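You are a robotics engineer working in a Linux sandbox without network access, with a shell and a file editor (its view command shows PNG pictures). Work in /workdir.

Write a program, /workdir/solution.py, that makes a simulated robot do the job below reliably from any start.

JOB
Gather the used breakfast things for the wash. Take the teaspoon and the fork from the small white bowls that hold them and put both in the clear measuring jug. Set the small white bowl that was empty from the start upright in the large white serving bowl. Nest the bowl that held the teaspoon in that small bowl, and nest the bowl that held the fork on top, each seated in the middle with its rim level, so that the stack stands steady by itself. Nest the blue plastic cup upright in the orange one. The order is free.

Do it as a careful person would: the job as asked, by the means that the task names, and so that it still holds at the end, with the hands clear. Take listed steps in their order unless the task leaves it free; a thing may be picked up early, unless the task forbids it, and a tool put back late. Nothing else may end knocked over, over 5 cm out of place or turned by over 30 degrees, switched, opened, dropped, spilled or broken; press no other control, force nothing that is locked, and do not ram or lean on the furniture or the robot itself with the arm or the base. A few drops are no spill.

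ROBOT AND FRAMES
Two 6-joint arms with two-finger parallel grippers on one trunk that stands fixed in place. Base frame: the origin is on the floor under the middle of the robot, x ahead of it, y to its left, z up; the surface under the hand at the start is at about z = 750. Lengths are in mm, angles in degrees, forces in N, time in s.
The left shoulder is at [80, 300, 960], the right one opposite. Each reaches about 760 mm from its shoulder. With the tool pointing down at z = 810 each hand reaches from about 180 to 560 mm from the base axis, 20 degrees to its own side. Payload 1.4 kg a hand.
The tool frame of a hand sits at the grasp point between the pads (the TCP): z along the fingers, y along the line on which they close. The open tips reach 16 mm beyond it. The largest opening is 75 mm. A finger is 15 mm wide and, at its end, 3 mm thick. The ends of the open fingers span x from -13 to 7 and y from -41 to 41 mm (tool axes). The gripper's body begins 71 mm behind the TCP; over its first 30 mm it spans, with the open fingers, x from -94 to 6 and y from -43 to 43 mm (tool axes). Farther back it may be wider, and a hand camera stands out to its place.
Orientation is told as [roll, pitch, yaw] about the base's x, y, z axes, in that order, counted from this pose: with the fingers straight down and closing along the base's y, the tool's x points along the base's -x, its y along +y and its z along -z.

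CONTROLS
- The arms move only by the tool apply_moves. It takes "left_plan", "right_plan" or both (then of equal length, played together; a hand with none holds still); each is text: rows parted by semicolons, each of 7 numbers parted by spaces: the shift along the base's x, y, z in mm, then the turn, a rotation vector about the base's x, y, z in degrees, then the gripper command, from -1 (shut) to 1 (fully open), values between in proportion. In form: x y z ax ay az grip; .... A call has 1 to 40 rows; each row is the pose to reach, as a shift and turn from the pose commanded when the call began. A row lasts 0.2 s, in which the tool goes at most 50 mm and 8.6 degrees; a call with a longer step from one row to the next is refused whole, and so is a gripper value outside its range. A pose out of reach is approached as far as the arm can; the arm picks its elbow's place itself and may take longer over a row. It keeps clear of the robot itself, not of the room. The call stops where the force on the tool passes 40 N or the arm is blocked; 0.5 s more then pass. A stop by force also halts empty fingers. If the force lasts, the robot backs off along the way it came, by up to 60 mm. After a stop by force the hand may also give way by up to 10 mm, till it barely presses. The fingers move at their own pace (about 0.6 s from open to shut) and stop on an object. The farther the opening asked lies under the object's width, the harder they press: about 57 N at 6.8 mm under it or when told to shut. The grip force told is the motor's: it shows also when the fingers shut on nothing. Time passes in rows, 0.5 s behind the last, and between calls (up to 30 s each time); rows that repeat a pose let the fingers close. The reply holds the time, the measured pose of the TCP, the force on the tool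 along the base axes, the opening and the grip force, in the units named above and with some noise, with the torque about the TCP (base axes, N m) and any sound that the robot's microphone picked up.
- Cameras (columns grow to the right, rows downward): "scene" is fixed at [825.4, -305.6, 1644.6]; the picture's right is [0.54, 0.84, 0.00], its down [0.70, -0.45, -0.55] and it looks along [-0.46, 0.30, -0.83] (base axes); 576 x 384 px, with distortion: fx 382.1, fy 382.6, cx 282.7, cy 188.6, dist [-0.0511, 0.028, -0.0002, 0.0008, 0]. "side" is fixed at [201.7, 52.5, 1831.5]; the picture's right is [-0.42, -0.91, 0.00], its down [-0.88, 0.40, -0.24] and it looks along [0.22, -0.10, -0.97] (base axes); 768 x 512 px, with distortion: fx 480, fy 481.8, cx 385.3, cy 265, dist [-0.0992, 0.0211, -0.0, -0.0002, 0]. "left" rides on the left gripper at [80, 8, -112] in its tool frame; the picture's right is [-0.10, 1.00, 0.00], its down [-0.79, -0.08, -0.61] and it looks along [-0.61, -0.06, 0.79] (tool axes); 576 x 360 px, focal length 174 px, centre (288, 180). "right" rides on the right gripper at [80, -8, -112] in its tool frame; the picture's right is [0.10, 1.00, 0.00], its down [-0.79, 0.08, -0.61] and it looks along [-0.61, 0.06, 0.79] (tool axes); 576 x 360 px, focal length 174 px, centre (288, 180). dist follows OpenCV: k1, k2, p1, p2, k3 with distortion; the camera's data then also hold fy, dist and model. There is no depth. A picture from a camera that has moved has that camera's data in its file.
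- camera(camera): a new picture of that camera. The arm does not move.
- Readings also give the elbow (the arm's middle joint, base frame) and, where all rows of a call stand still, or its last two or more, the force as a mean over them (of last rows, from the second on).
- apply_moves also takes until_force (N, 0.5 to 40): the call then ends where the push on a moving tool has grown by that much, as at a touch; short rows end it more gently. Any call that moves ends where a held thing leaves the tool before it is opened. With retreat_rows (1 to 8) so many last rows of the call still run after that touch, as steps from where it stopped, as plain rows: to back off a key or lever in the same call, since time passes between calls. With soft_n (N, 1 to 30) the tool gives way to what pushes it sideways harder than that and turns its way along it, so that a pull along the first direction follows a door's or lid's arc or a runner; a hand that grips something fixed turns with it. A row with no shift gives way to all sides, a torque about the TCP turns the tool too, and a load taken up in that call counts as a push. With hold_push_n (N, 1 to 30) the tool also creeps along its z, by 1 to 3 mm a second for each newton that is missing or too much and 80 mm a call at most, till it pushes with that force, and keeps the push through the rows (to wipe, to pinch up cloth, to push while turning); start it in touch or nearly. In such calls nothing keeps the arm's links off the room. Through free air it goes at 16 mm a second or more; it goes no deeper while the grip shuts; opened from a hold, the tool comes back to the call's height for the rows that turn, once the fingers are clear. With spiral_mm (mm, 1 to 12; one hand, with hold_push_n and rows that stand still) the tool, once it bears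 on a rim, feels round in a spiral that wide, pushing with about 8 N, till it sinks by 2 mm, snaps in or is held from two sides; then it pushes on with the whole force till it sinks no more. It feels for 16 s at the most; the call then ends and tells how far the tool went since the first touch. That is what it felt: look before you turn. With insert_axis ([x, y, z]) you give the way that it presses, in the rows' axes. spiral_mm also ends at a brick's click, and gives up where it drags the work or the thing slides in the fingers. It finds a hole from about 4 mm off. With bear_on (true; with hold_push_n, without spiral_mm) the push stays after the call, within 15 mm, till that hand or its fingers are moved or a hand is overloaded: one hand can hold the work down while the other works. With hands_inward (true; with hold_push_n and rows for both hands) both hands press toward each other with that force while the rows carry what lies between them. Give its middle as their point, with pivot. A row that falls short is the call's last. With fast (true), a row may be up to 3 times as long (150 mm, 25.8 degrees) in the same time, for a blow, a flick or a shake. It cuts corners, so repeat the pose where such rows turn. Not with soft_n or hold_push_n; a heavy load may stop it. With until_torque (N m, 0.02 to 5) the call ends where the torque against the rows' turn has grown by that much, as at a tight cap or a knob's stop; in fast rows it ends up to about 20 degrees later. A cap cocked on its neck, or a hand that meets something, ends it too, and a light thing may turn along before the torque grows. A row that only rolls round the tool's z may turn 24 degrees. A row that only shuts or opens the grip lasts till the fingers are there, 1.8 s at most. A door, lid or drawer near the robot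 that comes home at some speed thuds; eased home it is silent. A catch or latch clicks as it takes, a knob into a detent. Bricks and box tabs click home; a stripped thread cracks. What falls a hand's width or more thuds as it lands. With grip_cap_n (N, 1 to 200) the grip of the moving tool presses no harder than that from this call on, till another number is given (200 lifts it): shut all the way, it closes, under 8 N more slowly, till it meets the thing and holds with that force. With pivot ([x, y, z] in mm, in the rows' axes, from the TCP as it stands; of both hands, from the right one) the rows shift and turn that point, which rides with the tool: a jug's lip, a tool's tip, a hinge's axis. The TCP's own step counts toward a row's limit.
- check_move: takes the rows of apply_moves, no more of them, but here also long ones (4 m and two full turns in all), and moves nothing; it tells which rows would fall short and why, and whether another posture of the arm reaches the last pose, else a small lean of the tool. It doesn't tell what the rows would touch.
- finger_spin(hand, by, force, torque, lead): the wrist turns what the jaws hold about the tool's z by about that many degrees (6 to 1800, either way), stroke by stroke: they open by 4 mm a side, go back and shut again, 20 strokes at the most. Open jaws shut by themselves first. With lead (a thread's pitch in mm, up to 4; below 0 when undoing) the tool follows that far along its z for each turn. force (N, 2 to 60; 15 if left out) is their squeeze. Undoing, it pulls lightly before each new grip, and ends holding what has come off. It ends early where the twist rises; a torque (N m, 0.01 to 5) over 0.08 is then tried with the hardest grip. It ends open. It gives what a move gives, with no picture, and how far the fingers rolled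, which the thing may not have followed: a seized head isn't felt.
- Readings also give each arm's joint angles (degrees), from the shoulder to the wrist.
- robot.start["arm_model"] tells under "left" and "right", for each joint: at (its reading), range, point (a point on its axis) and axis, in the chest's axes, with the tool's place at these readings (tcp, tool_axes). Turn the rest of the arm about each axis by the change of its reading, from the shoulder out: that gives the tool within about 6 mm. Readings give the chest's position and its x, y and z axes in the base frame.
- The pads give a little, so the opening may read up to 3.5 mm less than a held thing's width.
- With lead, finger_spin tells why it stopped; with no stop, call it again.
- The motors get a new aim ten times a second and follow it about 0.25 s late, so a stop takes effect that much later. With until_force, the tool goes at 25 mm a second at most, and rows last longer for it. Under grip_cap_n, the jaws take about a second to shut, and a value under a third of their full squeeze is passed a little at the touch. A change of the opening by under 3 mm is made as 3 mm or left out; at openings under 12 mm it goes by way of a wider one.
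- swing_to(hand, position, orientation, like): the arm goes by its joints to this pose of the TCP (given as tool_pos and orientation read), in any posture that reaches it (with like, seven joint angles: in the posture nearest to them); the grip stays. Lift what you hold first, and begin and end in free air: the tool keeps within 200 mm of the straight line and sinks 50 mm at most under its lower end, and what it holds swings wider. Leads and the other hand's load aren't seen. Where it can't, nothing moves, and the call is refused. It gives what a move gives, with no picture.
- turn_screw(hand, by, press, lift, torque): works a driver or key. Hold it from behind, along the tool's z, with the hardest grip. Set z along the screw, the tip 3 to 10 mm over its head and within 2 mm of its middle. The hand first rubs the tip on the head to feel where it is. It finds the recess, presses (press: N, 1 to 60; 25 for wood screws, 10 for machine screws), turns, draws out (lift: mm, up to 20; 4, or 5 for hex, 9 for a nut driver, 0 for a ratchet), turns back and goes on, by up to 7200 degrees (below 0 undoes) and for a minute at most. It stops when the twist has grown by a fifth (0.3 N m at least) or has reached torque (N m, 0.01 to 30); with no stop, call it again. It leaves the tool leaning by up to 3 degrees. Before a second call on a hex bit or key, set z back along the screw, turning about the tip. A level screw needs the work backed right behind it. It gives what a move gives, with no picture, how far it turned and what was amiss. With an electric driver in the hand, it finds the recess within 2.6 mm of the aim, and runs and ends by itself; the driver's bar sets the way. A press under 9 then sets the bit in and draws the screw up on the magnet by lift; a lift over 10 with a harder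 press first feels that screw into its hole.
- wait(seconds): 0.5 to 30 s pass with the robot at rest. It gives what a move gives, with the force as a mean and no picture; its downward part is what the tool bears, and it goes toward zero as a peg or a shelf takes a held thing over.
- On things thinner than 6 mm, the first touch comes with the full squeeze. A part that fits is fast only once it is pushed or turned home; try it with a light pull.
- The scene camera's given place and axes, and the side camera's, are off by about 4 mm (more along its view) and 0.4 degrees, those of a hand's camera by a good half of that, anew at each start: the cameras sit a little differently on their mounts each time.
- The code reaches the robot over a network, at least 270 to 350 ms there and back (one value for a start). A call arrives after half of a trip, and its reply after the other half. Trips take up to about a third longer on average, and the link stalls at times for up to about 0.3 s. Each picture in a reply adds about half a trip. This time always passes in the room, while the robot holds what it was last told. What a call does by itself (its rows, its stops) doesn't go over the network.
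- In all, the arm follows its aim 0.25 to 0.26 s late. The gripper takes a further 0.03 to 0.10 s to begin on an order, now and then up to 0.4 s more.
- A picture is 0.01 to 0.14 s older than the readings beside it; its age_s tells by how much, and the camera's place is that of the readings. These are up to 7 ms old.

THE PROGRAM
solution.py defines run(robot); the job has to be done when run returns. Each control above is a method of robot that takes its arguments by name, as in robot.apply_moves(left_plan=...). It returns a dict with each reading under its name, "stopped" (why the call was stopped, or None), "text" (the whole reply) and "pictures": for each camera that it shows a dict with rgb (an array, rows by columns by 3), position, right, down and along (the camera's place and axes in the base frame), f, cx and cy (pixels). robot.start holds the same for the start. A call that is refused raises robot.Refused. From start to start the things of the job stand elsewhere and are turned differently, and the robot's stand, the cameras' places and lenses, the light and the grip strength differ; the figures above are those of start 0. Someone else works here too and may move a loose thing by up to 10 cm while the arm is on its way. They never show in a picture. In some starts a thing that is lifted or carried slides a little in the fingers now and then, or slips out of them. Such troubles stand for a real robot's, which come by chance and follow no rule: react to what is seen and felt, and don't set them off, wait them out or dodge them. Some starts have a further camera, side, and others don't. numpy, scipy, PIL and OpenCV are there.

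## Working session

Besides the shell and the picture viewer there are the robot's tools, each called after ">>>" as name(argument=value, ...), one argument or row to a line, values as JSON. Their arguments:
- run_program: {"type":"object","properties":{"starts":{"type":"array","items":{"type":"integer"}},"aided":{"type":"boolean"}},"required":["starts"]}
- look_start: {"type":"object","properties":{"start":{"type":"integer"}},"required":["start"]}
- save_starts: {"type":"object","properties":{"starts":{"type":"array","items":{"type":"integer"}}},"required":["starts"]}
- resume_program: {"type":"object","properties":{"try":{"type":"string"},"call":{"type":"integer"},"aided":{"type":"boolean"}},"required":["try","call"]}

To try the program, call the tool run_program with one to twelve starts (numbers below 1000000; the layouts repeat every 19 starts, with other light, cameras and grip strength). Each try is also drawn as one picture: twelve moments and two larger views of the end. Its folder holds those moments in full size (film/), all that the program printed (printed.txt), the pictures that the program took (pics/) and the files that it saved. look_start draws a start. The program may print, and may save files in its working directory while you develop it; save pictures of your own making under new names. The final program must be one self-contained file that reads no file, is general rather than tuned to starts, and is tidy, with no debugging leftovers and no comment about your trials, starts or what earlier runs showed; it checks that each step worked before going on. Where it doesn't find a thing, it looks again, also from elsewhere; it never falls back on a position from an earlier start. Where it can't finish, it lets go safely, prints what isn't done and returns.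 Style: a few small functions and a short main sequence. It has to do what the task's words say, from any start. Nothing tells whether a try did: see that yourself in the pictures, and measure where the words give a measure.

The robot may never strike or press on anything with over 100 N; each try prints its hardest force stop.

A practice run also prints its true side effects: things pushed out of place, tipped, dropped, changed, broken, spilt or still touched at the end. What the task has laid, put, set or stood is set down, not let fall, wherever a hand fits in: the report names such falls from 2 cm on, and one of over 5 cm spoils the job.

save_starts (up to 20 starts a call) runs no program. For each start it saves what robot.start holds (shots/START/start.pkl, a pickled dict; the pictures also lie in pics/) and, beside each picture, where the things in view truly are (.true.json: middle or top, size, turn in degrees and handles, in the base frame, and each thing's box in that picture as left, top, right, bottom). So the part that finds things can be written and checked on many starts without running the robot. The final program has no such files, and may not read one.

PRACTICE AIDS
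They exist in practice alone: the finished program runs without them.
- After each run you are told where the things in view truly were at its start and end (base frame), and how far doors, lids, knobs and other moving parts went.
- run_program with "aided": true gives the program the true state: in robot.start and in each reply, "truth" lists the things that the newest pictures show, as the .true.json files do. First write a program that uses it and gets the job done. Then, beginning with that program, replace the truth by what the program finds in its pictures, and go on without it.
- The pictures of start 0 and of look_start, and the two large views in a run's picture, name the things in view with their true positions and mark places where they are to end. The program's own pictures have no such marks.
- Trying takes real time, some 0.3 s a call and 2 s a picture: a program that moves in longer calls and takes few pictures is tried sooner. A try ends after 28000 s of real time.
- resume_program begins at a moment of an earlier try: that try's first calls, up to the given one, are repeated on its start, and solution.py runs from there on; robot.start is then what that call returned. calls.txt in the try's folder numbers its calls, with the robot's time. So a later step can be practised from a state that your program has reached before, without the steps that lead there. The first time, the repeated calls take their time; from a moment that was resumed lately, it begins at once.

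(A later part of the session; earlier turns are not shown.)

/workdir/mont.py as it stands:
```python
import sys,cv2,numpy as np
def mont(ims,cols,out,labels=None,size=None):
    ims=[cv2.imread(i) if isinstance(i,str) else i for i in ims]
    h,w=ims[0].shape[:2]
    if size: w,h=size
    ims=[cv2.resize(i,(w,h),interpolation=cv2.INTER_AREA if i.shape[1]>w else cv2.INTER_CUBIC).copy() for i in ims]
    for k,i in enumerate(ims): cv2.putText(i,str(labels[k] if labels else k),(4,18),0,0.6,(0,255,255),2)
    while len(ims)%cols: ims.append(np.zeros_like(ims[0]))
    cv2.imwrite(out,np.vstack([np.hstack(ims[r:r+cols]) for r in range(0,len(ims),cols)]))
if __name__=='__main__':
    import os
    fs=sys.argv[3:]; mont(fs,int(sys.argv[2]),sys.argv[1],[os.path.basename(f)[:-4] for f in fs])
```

```bash
cd /workdir; ls; wc -l prog.py wrap.py replay.py
```

```text
__pycache__
a.txt
an1.pkl
an1.py
an10.py
an11.py
an12.py
an13.py
an14.py
an15.py
an16.py
an17.py
an18.py
an19.py
an2.pkl
an2.py
an20.py
an21.py
an3.py
an4.py
an5.py
an6.py
an7.py
an8.py
an9.pkl
an9.py
an9.txt
b.txt
core.py
dev.py
devlib.py
kin.py
last.sh
lay.py
mont.py
pics
prog.py
prog_lower.py
prog_v1.py
replay.py
runs
see.py
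shots
show.py
solution.py
start0
truth_all.txt
v1.py
vis0.py
vis1.py
viz
wrap.py
  918 prog.py
   61 wrap.py
   42 replay.py
 1021 total
```

```bash
cd /workdir; sed -n 1,520p prog.py
```

```text
"""Gathers the breakfast things: cutlery into the jug, the bowls into a stack, one cup into the other.

Lengths are in mm. Every vessel is a known shape whose outline is fitted to the pictures; the same fit tells how far
the cameras and hands are from where they are read. Each thing is taken, put in its place and checked there.
"""
from itertools import permutations

import cv2
import numpy as np
from scipy.linalg import block_diag
from scipy.spatial.transform import Rotation

TABLE = 750.0
X, Y, UP = np.eye(3)
TOOL_DOWN = np.diag([-1.0, 1.0, -1.0])
JOINTS = [0, 1, 3, 4, 5, 6]
JOINT_PLAY = np.radians([0.25, 0.8, 0.45, 0.33, 0.38, 0.32])
RANDOM = np.random.default_rng(0)

# Vessels: (depth below the rim, outer radius).
BOWL = [(0, 73.6), (1.2, 75), (8, 74), (18, 71.5), (28, 68), (38, 62.5), (48, 55), (58, 44), (67, 31)]
SERVING_BOWL = [(0, 123), (2, 125), (12, 123), (26, 119.5), (41, 113), (56, 104), (71, 90.5), (85, 73.5), (99, 50)]
CUP = [(0, 36.3), (1, 36.5), (50, 32.6), (100, 28.5)]
JUG = [(0, 59.7), (1, 60), (72, 54), (145, 48)]
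# Cutlery: (way from the grip toward the head, height, half width), from the handle's end to the tip.
TEASPOON = [(-24, -1, 4), (0, 0, 4), (34, 6, 2.6), (55, 10, 2), (68, 9, 2.5), (76, 7, 10), (90, 6, 14), (103, 6, 12), (114, 7, 4)]
FORK = [(-52, -3, 5.5), (0, 0, 5), (35, 0, 3.2), (58, -3, 3), (70, -5, 7), (84, -6, 11), (112, 1, 12), (142, 15, 10)]
LEAST_SHARE = {"white": 0.35, "blue": 0.25, "orange": 0.25, "clear": 0.25, "steel": 0.22}


class Trouble(Exception):
    """A step did not go as planned."""


def trace(*a):
    pass


# Geometry

def unit(v):
    return v / np.maximum(length(v)[..., None], 1e-9)


def length(v):
    return np.linalg.norm(v, axis=-1)


def ramp(value, low, high):
    return np.clip((value - low) / (high - low), 0, 1)


def grid(*values):
    return [v.ravel() for v in np.meshgrid(*values, indexing="ij")]


def apply(matrix, v):
    return (matrix @ np.asarray(v, float)[..., None])[..., 0]


def turn(vector):
    """Rotation matrices from rotation vectors of any leading shape."""
    return Rotation.from_rotvec(vector.reshape(-1, 3)).as_matrix().reshape(vector.shape + (3,))


def about(axis, degrees):
    return turn(np.radians(degrees)[..., None] * axis)


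def turn_between(start, end):
    """Rotation vectors that take the axes start to the axes end."""
    change = end @ np.swapaxes(start, -1, -2)
    return Rotation.from_matrix(change.reshape(-1, 3, 3)).as_rotvec().reshape(change.shape[:-1])


def placed(points, centres, axes):
    """Points of a body's own frame in the base frame, for each of the body's poses."""
    return centres[..., None, :] + points @ np.swapaxes(axes, -1, -2)


def resample(rows, run, marks):
    return np.stack([np.interp(marks, run, column) for column in rows.T], -1)


def ring(count):
    angle = np.linspace(0, 2 * np.pi, count, endpoint=False)
    return np.stack([np.cos(angle), np.sin(angle), 0 * angle], 1)


def box(xs, ys, zs):
    return np.stack(grid(xs, ys, zs), 1).astype(float)


TILES = box([330, 530, 730], np.arange(-500, 501, 200), [0])


# Arms

class Arm:
    """q holds the joint readings, error the six joints' offsets and a shift that give the true pose."""

    def __init__(self, robot, name):
        model, chest = robot.start["arm_model"][name], np.array(robot.start["chest position"])
        self.robot, self.name = robot, name
        self.zero = np.radians(model["at"])[JOINTS]
        self.low, self.high = np.radians(model["range"])[JOINTS].T
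        self.pivots, self.spindles = np.array(model["point"])[JOINTS] + chest, unit(np.array(model["axis"])[JOINTS])
        self.tcp, self.tool = np.array(model["tcp"]) + chest, Rotation.from_matrix(np.array(model["tool_axes"]).T).as_matrix()
        self.error, self.lag, self.grip, self.load = np.zeros(9), np.zeros(6), 75, None
        self.read(robot.start)
        self.seen_at = self.q

    def forward(self, q, error=np.zeros(9)):
        """The tool's place and axes, the joints' places, and the Jacobian (turns scaled by 200 mm)."""
        axes, shift, pivots, spindles = np.eye(3) + 0 * q[..., :1, None], error[6:], [], []
        for i, (pivot, spindle) in enumerate(zip(self.pivots, self.spindles)):
            pivots.append(axes @ pivot + shift)
            spindles.append(axes @ spindle)
            axes = axes @ turn(spindle * (q[..., i, None] + error[i] - self.zero[i]))
            shift = pivots[-1] - axes @ pivot
        place, pivots, spindles = axes @ self.tcp + shift, np.stack(pivots, -2), np.stack(spindles, -2)
        jacobian = np.concatenate([np.cross(spindles, place[..., None, :] - pivots), 200 * spindles], -1)
        return place, axes @ self.tool, pivots, jacobian

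    def solve(self, place, axes, error, seed):
        """Joint readings for tool poses, and by how much they miss."""
        q = np.broadcast_to(seed, place.shape[:-1] + (6,))
        for _ in range(22):
            now, now_axes, _, jacobian = self.forward(q, error)
            miss = np.concatenate([place - now, 200 * turn_between(now_axes, axes)], -1)
            step = np.linalg.solve(jacobian @ np.swapaxes(jacobian, -1, -2) + 100 * np.eye(6), jacobian @ miss[..., None])[..., 0]
            q = np.clip(q + step / np.maximum(1, np.abs(step).max(-1, keepdims=True) / 0.4), self.low, self.high)
        return q, length(miss)

    def slack(self, place, axes):
        """Degrees left to the nearest joint limit or to the stretched elbow; negative out of reach."""
        q, miss = self.solve(place, axes, self.error, self.zero)
        return (np.degrees(np.minimum(q - self.low, self.high - q)) - [0, 0, 22, 0, 0, 0]).min(-1) - miss

    def pose(self):
        return self.forward(self.q, self.error)[:2]

    def read(self, reply):
        place = np.array(reply[self.name + "_tool_pos"])
        axes = Rotation.from_euler("xyz", reply[self.name + "_orientation"], degrees=True).as_matrix() @ TOOL_DOWN
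        self.q = self.solve(place, axes, np.zeros(9), np.radians(reply[self.name + "_joint angles"])[JOINTS])[0]
        self.opening = reply[self.name + "_opening"]
        if self.load:
            self.load.follow(self)

    def play(self, shifts, turns):
        rows = np.column_stack([shifts, np.degrees(turns), np.full(len(shifts), self.grip / 37.5 - 1)])
        reply = self.robot.apply_moves(**{self.name + "_plan": "; ".join(" ".join(f"{v:.2f}" for v in row) for row in rows)})
        self.read(reply)
        if self.load and (self.opening < 0.8 or "left the tool" in str(reply["stopped"])):
            lost, self.load = self.load, None
            lost.hold, lost.lost = None, True
            raise Trouble(f"the {lost.name} is not in the fingers")
        if reply["stopped"]:
            raise Trouble(reply["stopped"])

    def follow(self, postures, pace=1.0):
        """Goes through joint postures; each joint is led by the play that its friction gives it."""
        aims, first_lag = [self.q], self.lag
        for before, posture in zip([self.q, *postures], postures):
            self.lag = np.clip(self.lag + 10 * (posture - before), -JOINT_PLAY, JOINT_PLAY)
            aims.append(posture + self.lag - first_lag)
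        places, axes = self.forward(np.array(aims))[:2]
        run = np.r_[0, np.maximum(length(np.diff(places, axis=0)) / 26, length(turn_between(axes[:-1], axes[1:])) / 0.09).cumsum()]
        places, axes = self.forward(resample(np.array(aims), run, np.linspace(0, run[-1], int(run[-1] / pace) + 2)))[:2]
        for first in range(0, len(places) - 1, 32):
            self.play(places[first + 1:first + 33] - places[first], turn_between(axes[first], axes[first + 1:first + 33]))

    def line(self, place, axes=None, pace=0.5):
        start, start_axes = self.pose()
        share = np.linspace(0, 1, 2 + int(length(place - start) / 25))[1:, None]
        spin = turn_between(start_axes, start_axes if axes is None else axes)
        self.follow(self.solve(start + share * (place - start), turn(share * spin) @ start_axes, self.error, self.q)[0], pace)

    def jaws(self, opening):
        self.grip = opening
        self.play(np.zeros((2, 3)), np.zeros((2, 3)))

    def parts(self, opening):
        """The corners of the hand's convex parts in tool axes: two fingers, the slide, the motor, the camera."""
        sections = ((16, (-4, 3), 3), (0, (-13, 7), 6), (-35, (-27, 7), 14), (-71, (-60, 7), 24))
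        fingers = [np.vstack([box(xs, side * (opening / 2 + np.array([0, thick])), [z]) for z, xs, thick in sections]) for side in (-1, 1)]
        return fingers + [box((-94, 7), (-45, 45), (-71, -101)), box((-76, -12), (-32, 32), (-101, -150)), box((72, 108), (-24, 24), (-105, -142))]

    def skin(self, opening):
        """Points spread over the hand, in tool axes."""
        parts = self.parts(opening)
        points = [np.linspace(finger[:-4], finger[4:], 5).reshape(-1, 3) for finger in parts[:2]]
        points += [box(*map(np.linspace, block[0], block[-1], (5, 5, 2))) for block in parts[2:]]
        return np.vstack(points + [np.linspace([-10, 0, -130], [72, 0, -125], 5)])


# Things

class Thing:
    """centre and axes are its pose; while it is held, hold is the tool's pose in its frame."""

    def __init__(self, name):
        self.name, self.centre, self.axes = name, None, np.eye(3)
        self.hold, self.inside, self.lost = None, None, True

    def follow(self, arm):
        place, axes = arm.pose()
        self.axes = axes @ self.hold[1].T
        self.centre = place - self.axes @ self.hold[0]

    def note_hold(self, arm):
        place, axes = arm.pose()
        self.hold = self.axes.T @ (place - self.centre), self.axes.T @ axes

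    def base(self):
        return self.inside.base() if self.inside else self


class Vessel(Thing):
    """centre is the middle of the rim; seat is the height of its rim over that of the vessel it is to stand in."""
    open_to_take, open_to_leave = 36, 15

    def __init__(self, name, colour, profile, seat=None):
        super().__init__(name)
        self.colour, self.seat = colour, seat
        self.depths, self.radii = np.array(profile, float).T
        self.height = self.depths[-1]

    def radius(self, depth):
        return np.interp(depth, self.depths, self.radii)

    def surface(self, count=72):
        """Rings on the outer wall, as far down as it shows."""
        depths = np.minimum(self.depths, self.seat) if self.inside and self.seat > 0 else self.depths
        rings = self.radius(depths)[:, None, None] * ring(count) - depths[:, None, None] * UP
        return placed(rings.reshape(-1, 3), self.centre, self.axes)

    def distance(self, points):
        depth, out = self.centre[2] - points[..., 2], length(points[..., :2] - self.centre[:2])
        wall = np.maximum(-depth, np.abs(out - self.radius(depth) + 2) - 2)
        handle = np.maximum(8 - depth, np.abs(out - 80) - 22) + 3
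        return np.minimum(wall, handle) if self.colour == "clear" else wall

    def ground(self, points):
        """The height of its inside under these points."""
        out = length(points[..., :2] - self.centre[:2])
        depth = np.interp(out + 4, self.radii[:0:-1], self.depths[:0:-1])
        return np.where(out < self.radii[1], self.centre[2] + 1 - np.minimum(depth, self.height - 8), TABLE)

    def grips(self):
        """Ways to pinch the rim: the tool's poses in the vessel's frame, and how awkward they are."""
        wall, depth = (17, 17) if self.colour == "white" else (5, 13)
        lean, side = grid([10, 20, 30, 40, 48, 56, 64], [-1, 1])
        axes = about(Y, wall) @ about(UP, 90 * side) @ about(Y, -lean) @ TOOL_DOWN
        tips = [self.radius(depth) - 0.5, 0, -depth] + np.outer(0.65 * depth * np.tan(np.radians(lean)) * side, Y)
        return tips - 16 * axes[..., 2], axes, lean / 3 + np.maximum(lean - 45, 0) / 2

    def sides(self):
        """Turns about itself that leave it as it is for the fingers, and how awkward they are."""
        return about(UP, np.arange(0, 360, 10)), 0

    def seats(self, target, arm):
        """Poses from the target's rim in which to leave it, the ways up from there, and how awkward they are."""
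        rise = max(0, target.base().centre[2] - target.centre[2]) + self.height - self.seat + 25
        return np.tile(self.seat * UP, (36, 1)), self.sides()[0], np.tile(rise * UP, (36, 1)), 0


class Utensil(Thing):
    """centre is the grip on the handle; the first axis points to the head, the third off the upper face."""
    open_to_take, open_to_leave = 26, 20

    def __init__(self, name, stations):
        super().__init__(name)
        stations = np.array(stations, float)
        along, height, self.widths = resample(stations, stations[:, 0], np.linspace(*stations[[0, -1], 0], 30)).T
        self.spine, self.middle = np.stack([along, 0 * along, height], 1), (along[0] + along[-1]) / 2 * X
        sides = [self.spine + np.outer(side * self.widths, Y) for side in (-1, 1)]
        border = np.vstack([sides[0], sides[1][::-1]])
        beyond = np.array([side[end] + way * gap * X for side in sides for end, way in ((0, -1), (-1, 1)) for gap in (8, 14)])
        self.strokes = np.vstack([border, beyond - 2.5 * X]), np.vstack([np.roll(border, 1, 0), beyond + 2.5 * X])
        self.worth = np.r_[np.ones(len(border)), -np.ones(len(beyond))]

    def surface(self, count=None):
        return placed(self.spine, self.centre, self.axes)

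    def distance(self, points):
        own = (points - self.centre) @ self.axes
        return length(own - np.clip(own, self.spine[0] * X, self.spine[-1] * X)) - 10

    def grips(self):
        angle, along, depth = grid([0, 6, 12, 18, 25], [0, 8, 18], [5, 13])
        axes = about(Y, -angle) @ about(UP, 180) @ TOOL_DOWN
        return np.outer(along, X) - depth[:, None] * axes[..., 2], axes, along / 3 + depth

    def sides(self):
        roll = np.arange(-40, 41, 10)
        return about(X, roll), (roll / 9) ** 2

    def seats(self, jug, arm):
        """Head down, with the tip on the floor and the handle leaning away from the arm."""
        swing, lean, farthest = grid(np.arange(-45, 46, 15), np.arange(5, 31, 5), [-28, 5])
        heading = about(UP, np.degrees(np.arctan2(*(jug.centre - arm.pivots[0])[1::-1])) + swing)
        axes = heading @ about(Y, 90 + lean) @ about(X, 180)
        aside = heading[..., 0] * np.clip(32 - 133 * np.tan(np.radians(lean)), -32, farthest)[:, None]
        centres = aside + (14 - jug.height) * UP - axes @ self.spine[-1]
        return centres, axes, (jug.height + 20) * UP - 0.6 * aside, np.abs(swing) / 20 - lean / 4


# Pictures

class View:
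    def __init__(self, name, picture):
        self.name = name
        self.place, self.axes = self.given = (
            np.array(picture["position"], float),
            Rotation.from_matrix(np.array([picture[key] for key in ("right", "down", "along")]).T).as_matrix())
        self.focal = np.array([picture["f"], picture.get("fy", picture["f"])])
        self.middle, self.dist = np.array([picture["cx"], picture["cy"]]) - 0.5, picture.get("dist", np.zeros(5))
        self.rgb = cv2.GaussianBlur(np.asarray(picture["rgb"], np.float32), (0, 0), 0.7)
        self.clear = np.pad(np.ones(np.subtract(self.rgb.shape[:2], 4), np.float32), 2)
        self.blurred = {}

    def project(self, points):
        x, y, z = np.moveaxis((points - self.place) @ self.axes, -1, 0)
        z = np.maximum(z, np.hypot(x, y) / 3 + 1)
        x, y = x / z, y / z
        k1, k2, p1, p2, k3 = self.dist
        r2 = np.minimum(x * x + y * y, 1.5)
        gain = 1 + r2 * (k1 + r2 * (k2 + r2 * k3))
        bent = [x * gain + 2 * p1 * x * y + p2 * (r2 + 2 * x * x), y * gain + 2 * p2 * x * y + p1 * (r2 + 2 * y * y)]
        return np.stack(bent, -1) * self.focal + self.middle

    def colours(self, pixels, blur):
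        """Logarithms of red, green and blue, so that differences don't depend on the light."""
        if blur not in self.blurred:
            self.blurred[blur] = cv2.GaussianBlur(np.log(self.rgb + 10), (0, 0), blur / 2.5)
        return sample(self.blurred[blur], pixels)

    def grain(self, pixels, blur):
        """The direction across the edges there, as a vector of twice its angle that is near 1 long on a clear edge."""
        if -blur not in self.blurred:
            down, right = np.gradient(np.log(self.rgb + 10), axis=(0, 1))
            field = np.stack([right ** 2 - down ** 2, 2 * right * down], -1).sum(2) / ((right ** 2 + down ** 2).sum(2, keepdims=True) + 0.01)
            self.blurred[-blur] = cv2.GaussianBlur(field, (0, 0), blur)
        return sample(self.blurred[-blur], pixels)

    def without(self, mask, points):
        """The mask less the pixels that a convex body hides."""
        if ((points - self.place) @ self.axes[:, 2]).min() < 5:
            return mask
        return cv2.fillConvexPoly(mask.copy(), cv2.convexHull(np.int32(self.project(points))), 0)


def sample(image, pixels):
    flat = np.float32(pixels).reshape(-1, pixels.shape[-2], 2)
    return cv2.remap(image, flat, None, cv2.INTER_LINEAR).reshape(pixels.shape[:-1] + image.shape[2:])


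def outward(pixels):
    """Outward normals of a closed curve."""
    normals = unit((np.roll(pixels, -1, 0) - np.roll(pixels, 1, 0)) @ [[0, -1], [1, 0]])
    return normals * np.sign((normals * (pixels - pixels.mean(0))).sum())


def outline(view, vessel, count):
    """Points where the view's rays graze the vessel, and the picture's outward normals there."""
    mesh = vessel.surface()
    hull = cv2.convexHull(np.float32(view.project(mesh)), returnPoints=False)[:, 0]
    corners = mesh[np.r_[hull, hull[0]]]
    run = np.r_[0, length(np.diff(corners, axis=0)).cumsum()]
    points = resample(corners, run, np.linspace(0, run[-1], count, endpoint=False))
    return points, outward(view.project(points))


def contrast(colour, inner, outer):
    """From 0 to 1: how well the colours on both sides of an outline suit a vessel of that colour."""
    red, green, blue = np.moveaxis(inner, -1, 0)
    paler, step = blue - outer[..., 2], length(inner - outer)
    if colour == "white":
        return ramp(np.maximum(paler, -0.7 * paler), 0.03, 0.5) * ramp(blue - red, -0.7, -0.4) * ramp(blue, 3.4, 3.9)
    if colour == "blue":
        return ramp(step, 0.1, 0.7) * ramp(blue - red, -0.2, 0.1)
    if colour == "orange":
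        return ramp(step, 0.1, 0.5) * ramp(red - green, 0.4, 0.6)
    return ramp(paler, 0.02, 0.2) * ramp(blue - red, -0.1, -0.25)


def likeness(view, vessel, mask, blur=2.5, twists=np.zeros((1, 6)), pivot=0):
    """The shares of the outline that match the picture and that are in sight, for each shift and turn of the vessel."""
    points, normals = outline(view, vessel, 40)
    pixels = view.project(points + twists[:, None, :3] + np.cross(twists[:, None, 3:], points - pivot))
    inner, outer = (view.colours(pixels + side * blur * normals, blur) for side in (-1, 1))
    seen = sample(mask, pixels)
    return np.array([(contrast(vessel.colour, inner, outer) * seen).mean(1), seen.mean(1)])


def utensil_likeness(view, utensil, centres, axes, blur):
    """How much of a utensil's outline lies along edges that end with it, and how much is in sight, for each pose."""
    starts, ends = (view.project(placed(points, centres, axes)) for points in utensil.strokes)
    x, y = np.moveaxis(unit(ends - starts), -1, 0)
    grain, middles = view.grain((starts + ends) / 2, blur), (starts + ends) / 2
    seen = sample(view.clear, middles) * ramp(length(ends - starts), 0, 4)
    along = grain[..., 0] * (y * y - x * x) - grain[..., 1] * 2 * x * y
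    along = np.where(utensil.worth > 0, along, np.maximum(along, 0))
    return np.array([(along * seen) @ utensil.worth, seen @ np.maximum(utensil.worth, 0)]) / len(utensil.worth)


def edges(view, vessel, mask, reach):
    """Points of the outline and the near rim, their pixels' gain per mm, and how far off the picture's edges lie."""
    points, normals = outline(view, vessel, 120)
    rim = vessel.surface()[72:144]
    near = ((view.project(points) - view.project(rim)[:, None]) * normals).sum(2).min(1) > 2 * reach + 1
    points, normals = np.vstack([points, rim[near]]), np.vstack([normals, outward(view.project(rim))[near]])
    pixels, steps = view.project(points), np.arange(-reach - 0.5, reach + 0.6, 0.5)
    gain = apply(np.stack([view.project(points + d) - pixels for d in 0.1 * np.eye(3)], 1) * 10, normals)
    probes = pixels[:, None] + steps[:, None] * normals[:, None]
    change = np.gradient(sample(view.rgb, probes), axis=1) * (sample(mask, probes) > 0.99)[..., None]
    pale = vessel.colour in ("white", "clear")
    strength = np.abs(change[..., 2]) if pale else length(change) / 1.5
    favour = np.where(pale & (change[..., 2] > 0), 0.55, 1) * (1 - 0.4 * (steps / reach) ** 2)
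    best = (np.minimum(strength, 6 + strength / 10) * favour)[:, 1:-1].argmax(1) + 1
    a, b, c = (strength[np.arange(len(best)), best + k] for k in (-1, 0, 1))
    offsets = steps[best] + np.clip(0.25 * (a - c) / np.minimum(a - 2 * b + c, -1e-3), -0.5, 0.5)
    found = (sample(mask, pixels[None])[0] > 0.99) & (b > (0.8 if vessel.colour == "clear" else 1.5))
    return points[found], gain[found], offsets[found]


def search(score, trials, spread, blurs):
    """Keeps the best trials and breeds new ones ever closer round them. Returns the best one and its score."""
    for blur in blurs:
        scores = score(trials, blur)
        best = trials[np.argsort(-scores)[:len(trials) // 30]]
        trials = np.vstack([best, best.repeat(29, 0) + RANDOM.normal(size=(29 * len(best), len(spread))) @ spread * blur / blurs[0]])
    return best[0], scores.max()


def robust_step(rows, offsets, reach, information, pull):
    """A least-squares step that explains the offsets but for outliers; and the information that it rests on."""
    step = np.zeros(rows.shape[1])
    for _ in range(6):
        weight = 1 / (1 + ((offsets - rows @ step) / (reach / 2.5)) ** 2) ** 2 / reach ** 2
        total = rows.T @ (weight[:, None] * rows) + information
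        step = np.linalg.solve(total, rows.T @ (weight * offsets) + information @ pull)
    return step, total


def fit_loose(views, vessel, pivot, spread, reaches):
    """Shifts and turns a vessel about a pivot to match the pictures. Returns the share of its outline that does."""
    centre, axes, twist = vessel.centre, vessel.axes, np.zeros(6)
    for reach in reaches:
        points, gain, offsets = map(np.concatenate, zip(*[edges(view, vessel, view.clear, reach) for view in views]))
        twist += robust_step(np.hstack([gain, np.cross(points - pivot, gain)]), offsets, reach, np.linalg.inv(spread.T @ spread), -twist)[0]
        vessel.centre, vessel.axes = pivot + twist[:3] + turn(twist[3:]) @ (centre - pivot), turn(twist[3:]) @ axes
    return (np.abs(offsets) < 0.8).sum() / max(30, 120 * sum(likeness(view, vessel, view.clear)[1, 0] for view in views))


def fit_widely(views, vessel, pivot, spread):
    """As fit_loose, for a vessel that may be well away from where it is thought to be."""
    centre, axes = vessel.centre, vessel.axes
    near = fit_loose(views, vessel, pivot, spread, (6, 4, 3, 2, 1.5, 1.5)), vessel.centre, vessel.axes
    if near[0] > 0.75:
        return near[0]
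    vessel.centre, vessel.axes = centre, axes
    score = lambda trials, blur: sum(likeness(view, vessel, view.clear, blur, trials @ spread, pivot)[0] for view in views) - 0.003 * length(trials) ** 2
    twist = search(score, 1.5 * RANDOM.normal(size=(1500, 6)), 0.5 * np.eye(6), (9, 6, 4, 2.5))[0] @ spread
    vessel.centre, vessel.axes = pivot + twist[:3] + turn(twist[3:]) @ (centre - pivot), turn(twist[3:]) @ axes
    far = fit_loose(views, vessel, pivot, spread, (6, 4, 3, 2, 1.5, 1.5)), vessel.centre, vessel.axes
    share, vessel.centre, vessel.axes = far if far[0] > near[0] + 0.05 else near
    return share


# What is known of the scene

class World:
    """A Kalman filter over the errors of the fixed cameras and of the arms, and the places of the vessels."""

    def __init__(self, robot):
        self.robot = robot
        self.arms = {name: Arm(robot, name) for name in ("left", "right")}
        self.fixed = [name for name in ("scene", "side") if name in robot.start["pictures"]]
        self.serving = Vessel("serving bowl", "white", SERVING_BOWL)
        self.bowls = [Vessel(f"small bowl {i}", "white", BOWL) for i in range(3)]
        self.blue, self.orange = Vessel("blue cup", "blue", CUP, 44), Vessel("orange cup", "orange", CUP)
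        self.jug = Vessel("jug", "clear", JUG)
        self.vessels = [self.serving, *self.bowls, self.blue, self.orange, self.jug]
        self.cutlery = [Utensil("teaspoon", TEASPOON), Utensil("fork", FORK)]
        spreads = {name: np.diag([5, 5, 7, 0.008, 0.008, 0.008]) for name in self.fixed}
        spreads.update({name: arm_spread(arm, [1, 2.5, 2.5, 2.5, 1.5, 3], 5) for name, arm in self.arms.items()})
        spreads.update({vessel: np.eye(2) for vessel in self.vessels})
        ends = np.cumsum([len(spread) for spread in spreads.values()])
        self.slot = {key: slice(end - len(spreads[key]), end) for key, end in zip(spreads, ends)}
        self.state, self.cov = np.zeros(ends[-1]), block_diag(*[spread.T @ spread for spread in spreads.values()])

    def standing(self):
        return [vessel for vessel in self.vessels if not vessel.lost and not vessel.hold]

    def put(self, vessel, centre, doubt):
        """Sets a vessel down in the model, with all that it holds."""
        for inner in self.vessels:
            if inner.inside is vessel:
                self.put(inner, inner.centre + centre - vessel.centre, doubt)
        for utensil in self.cutlery:
            if utensil.inside is vessel:
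                utensil.centre = utensil.centre + centre - vessel.centre
        slot = self.slot[vessel]
        vessel.centre, vessel.lost, self.state[slot] = np.array(centre), False, centre[:2]
        self.cov[slot], self.cov[:, slot] = 0, 0
        self.cov[slot, slot] = doubt ** 2 * np.eye(2)

    def adopt(self, state, view):
        """Takes over a state. Returns a pivot, and how the view's own part of the state shifts and turns it about that."""
        self.state = state
        for vessel in self.standing():
            vessel.centre = np.r_[state[self.slot[vessel]], vessel.centre[2]]
        for name, arm in self.arms.items():
            arm.error = state[self.slot[name]]
            if arm.load:
                arm.load.follow(arm)
        error, (place, axes) = state[self.slot[view.name]], view.given
```

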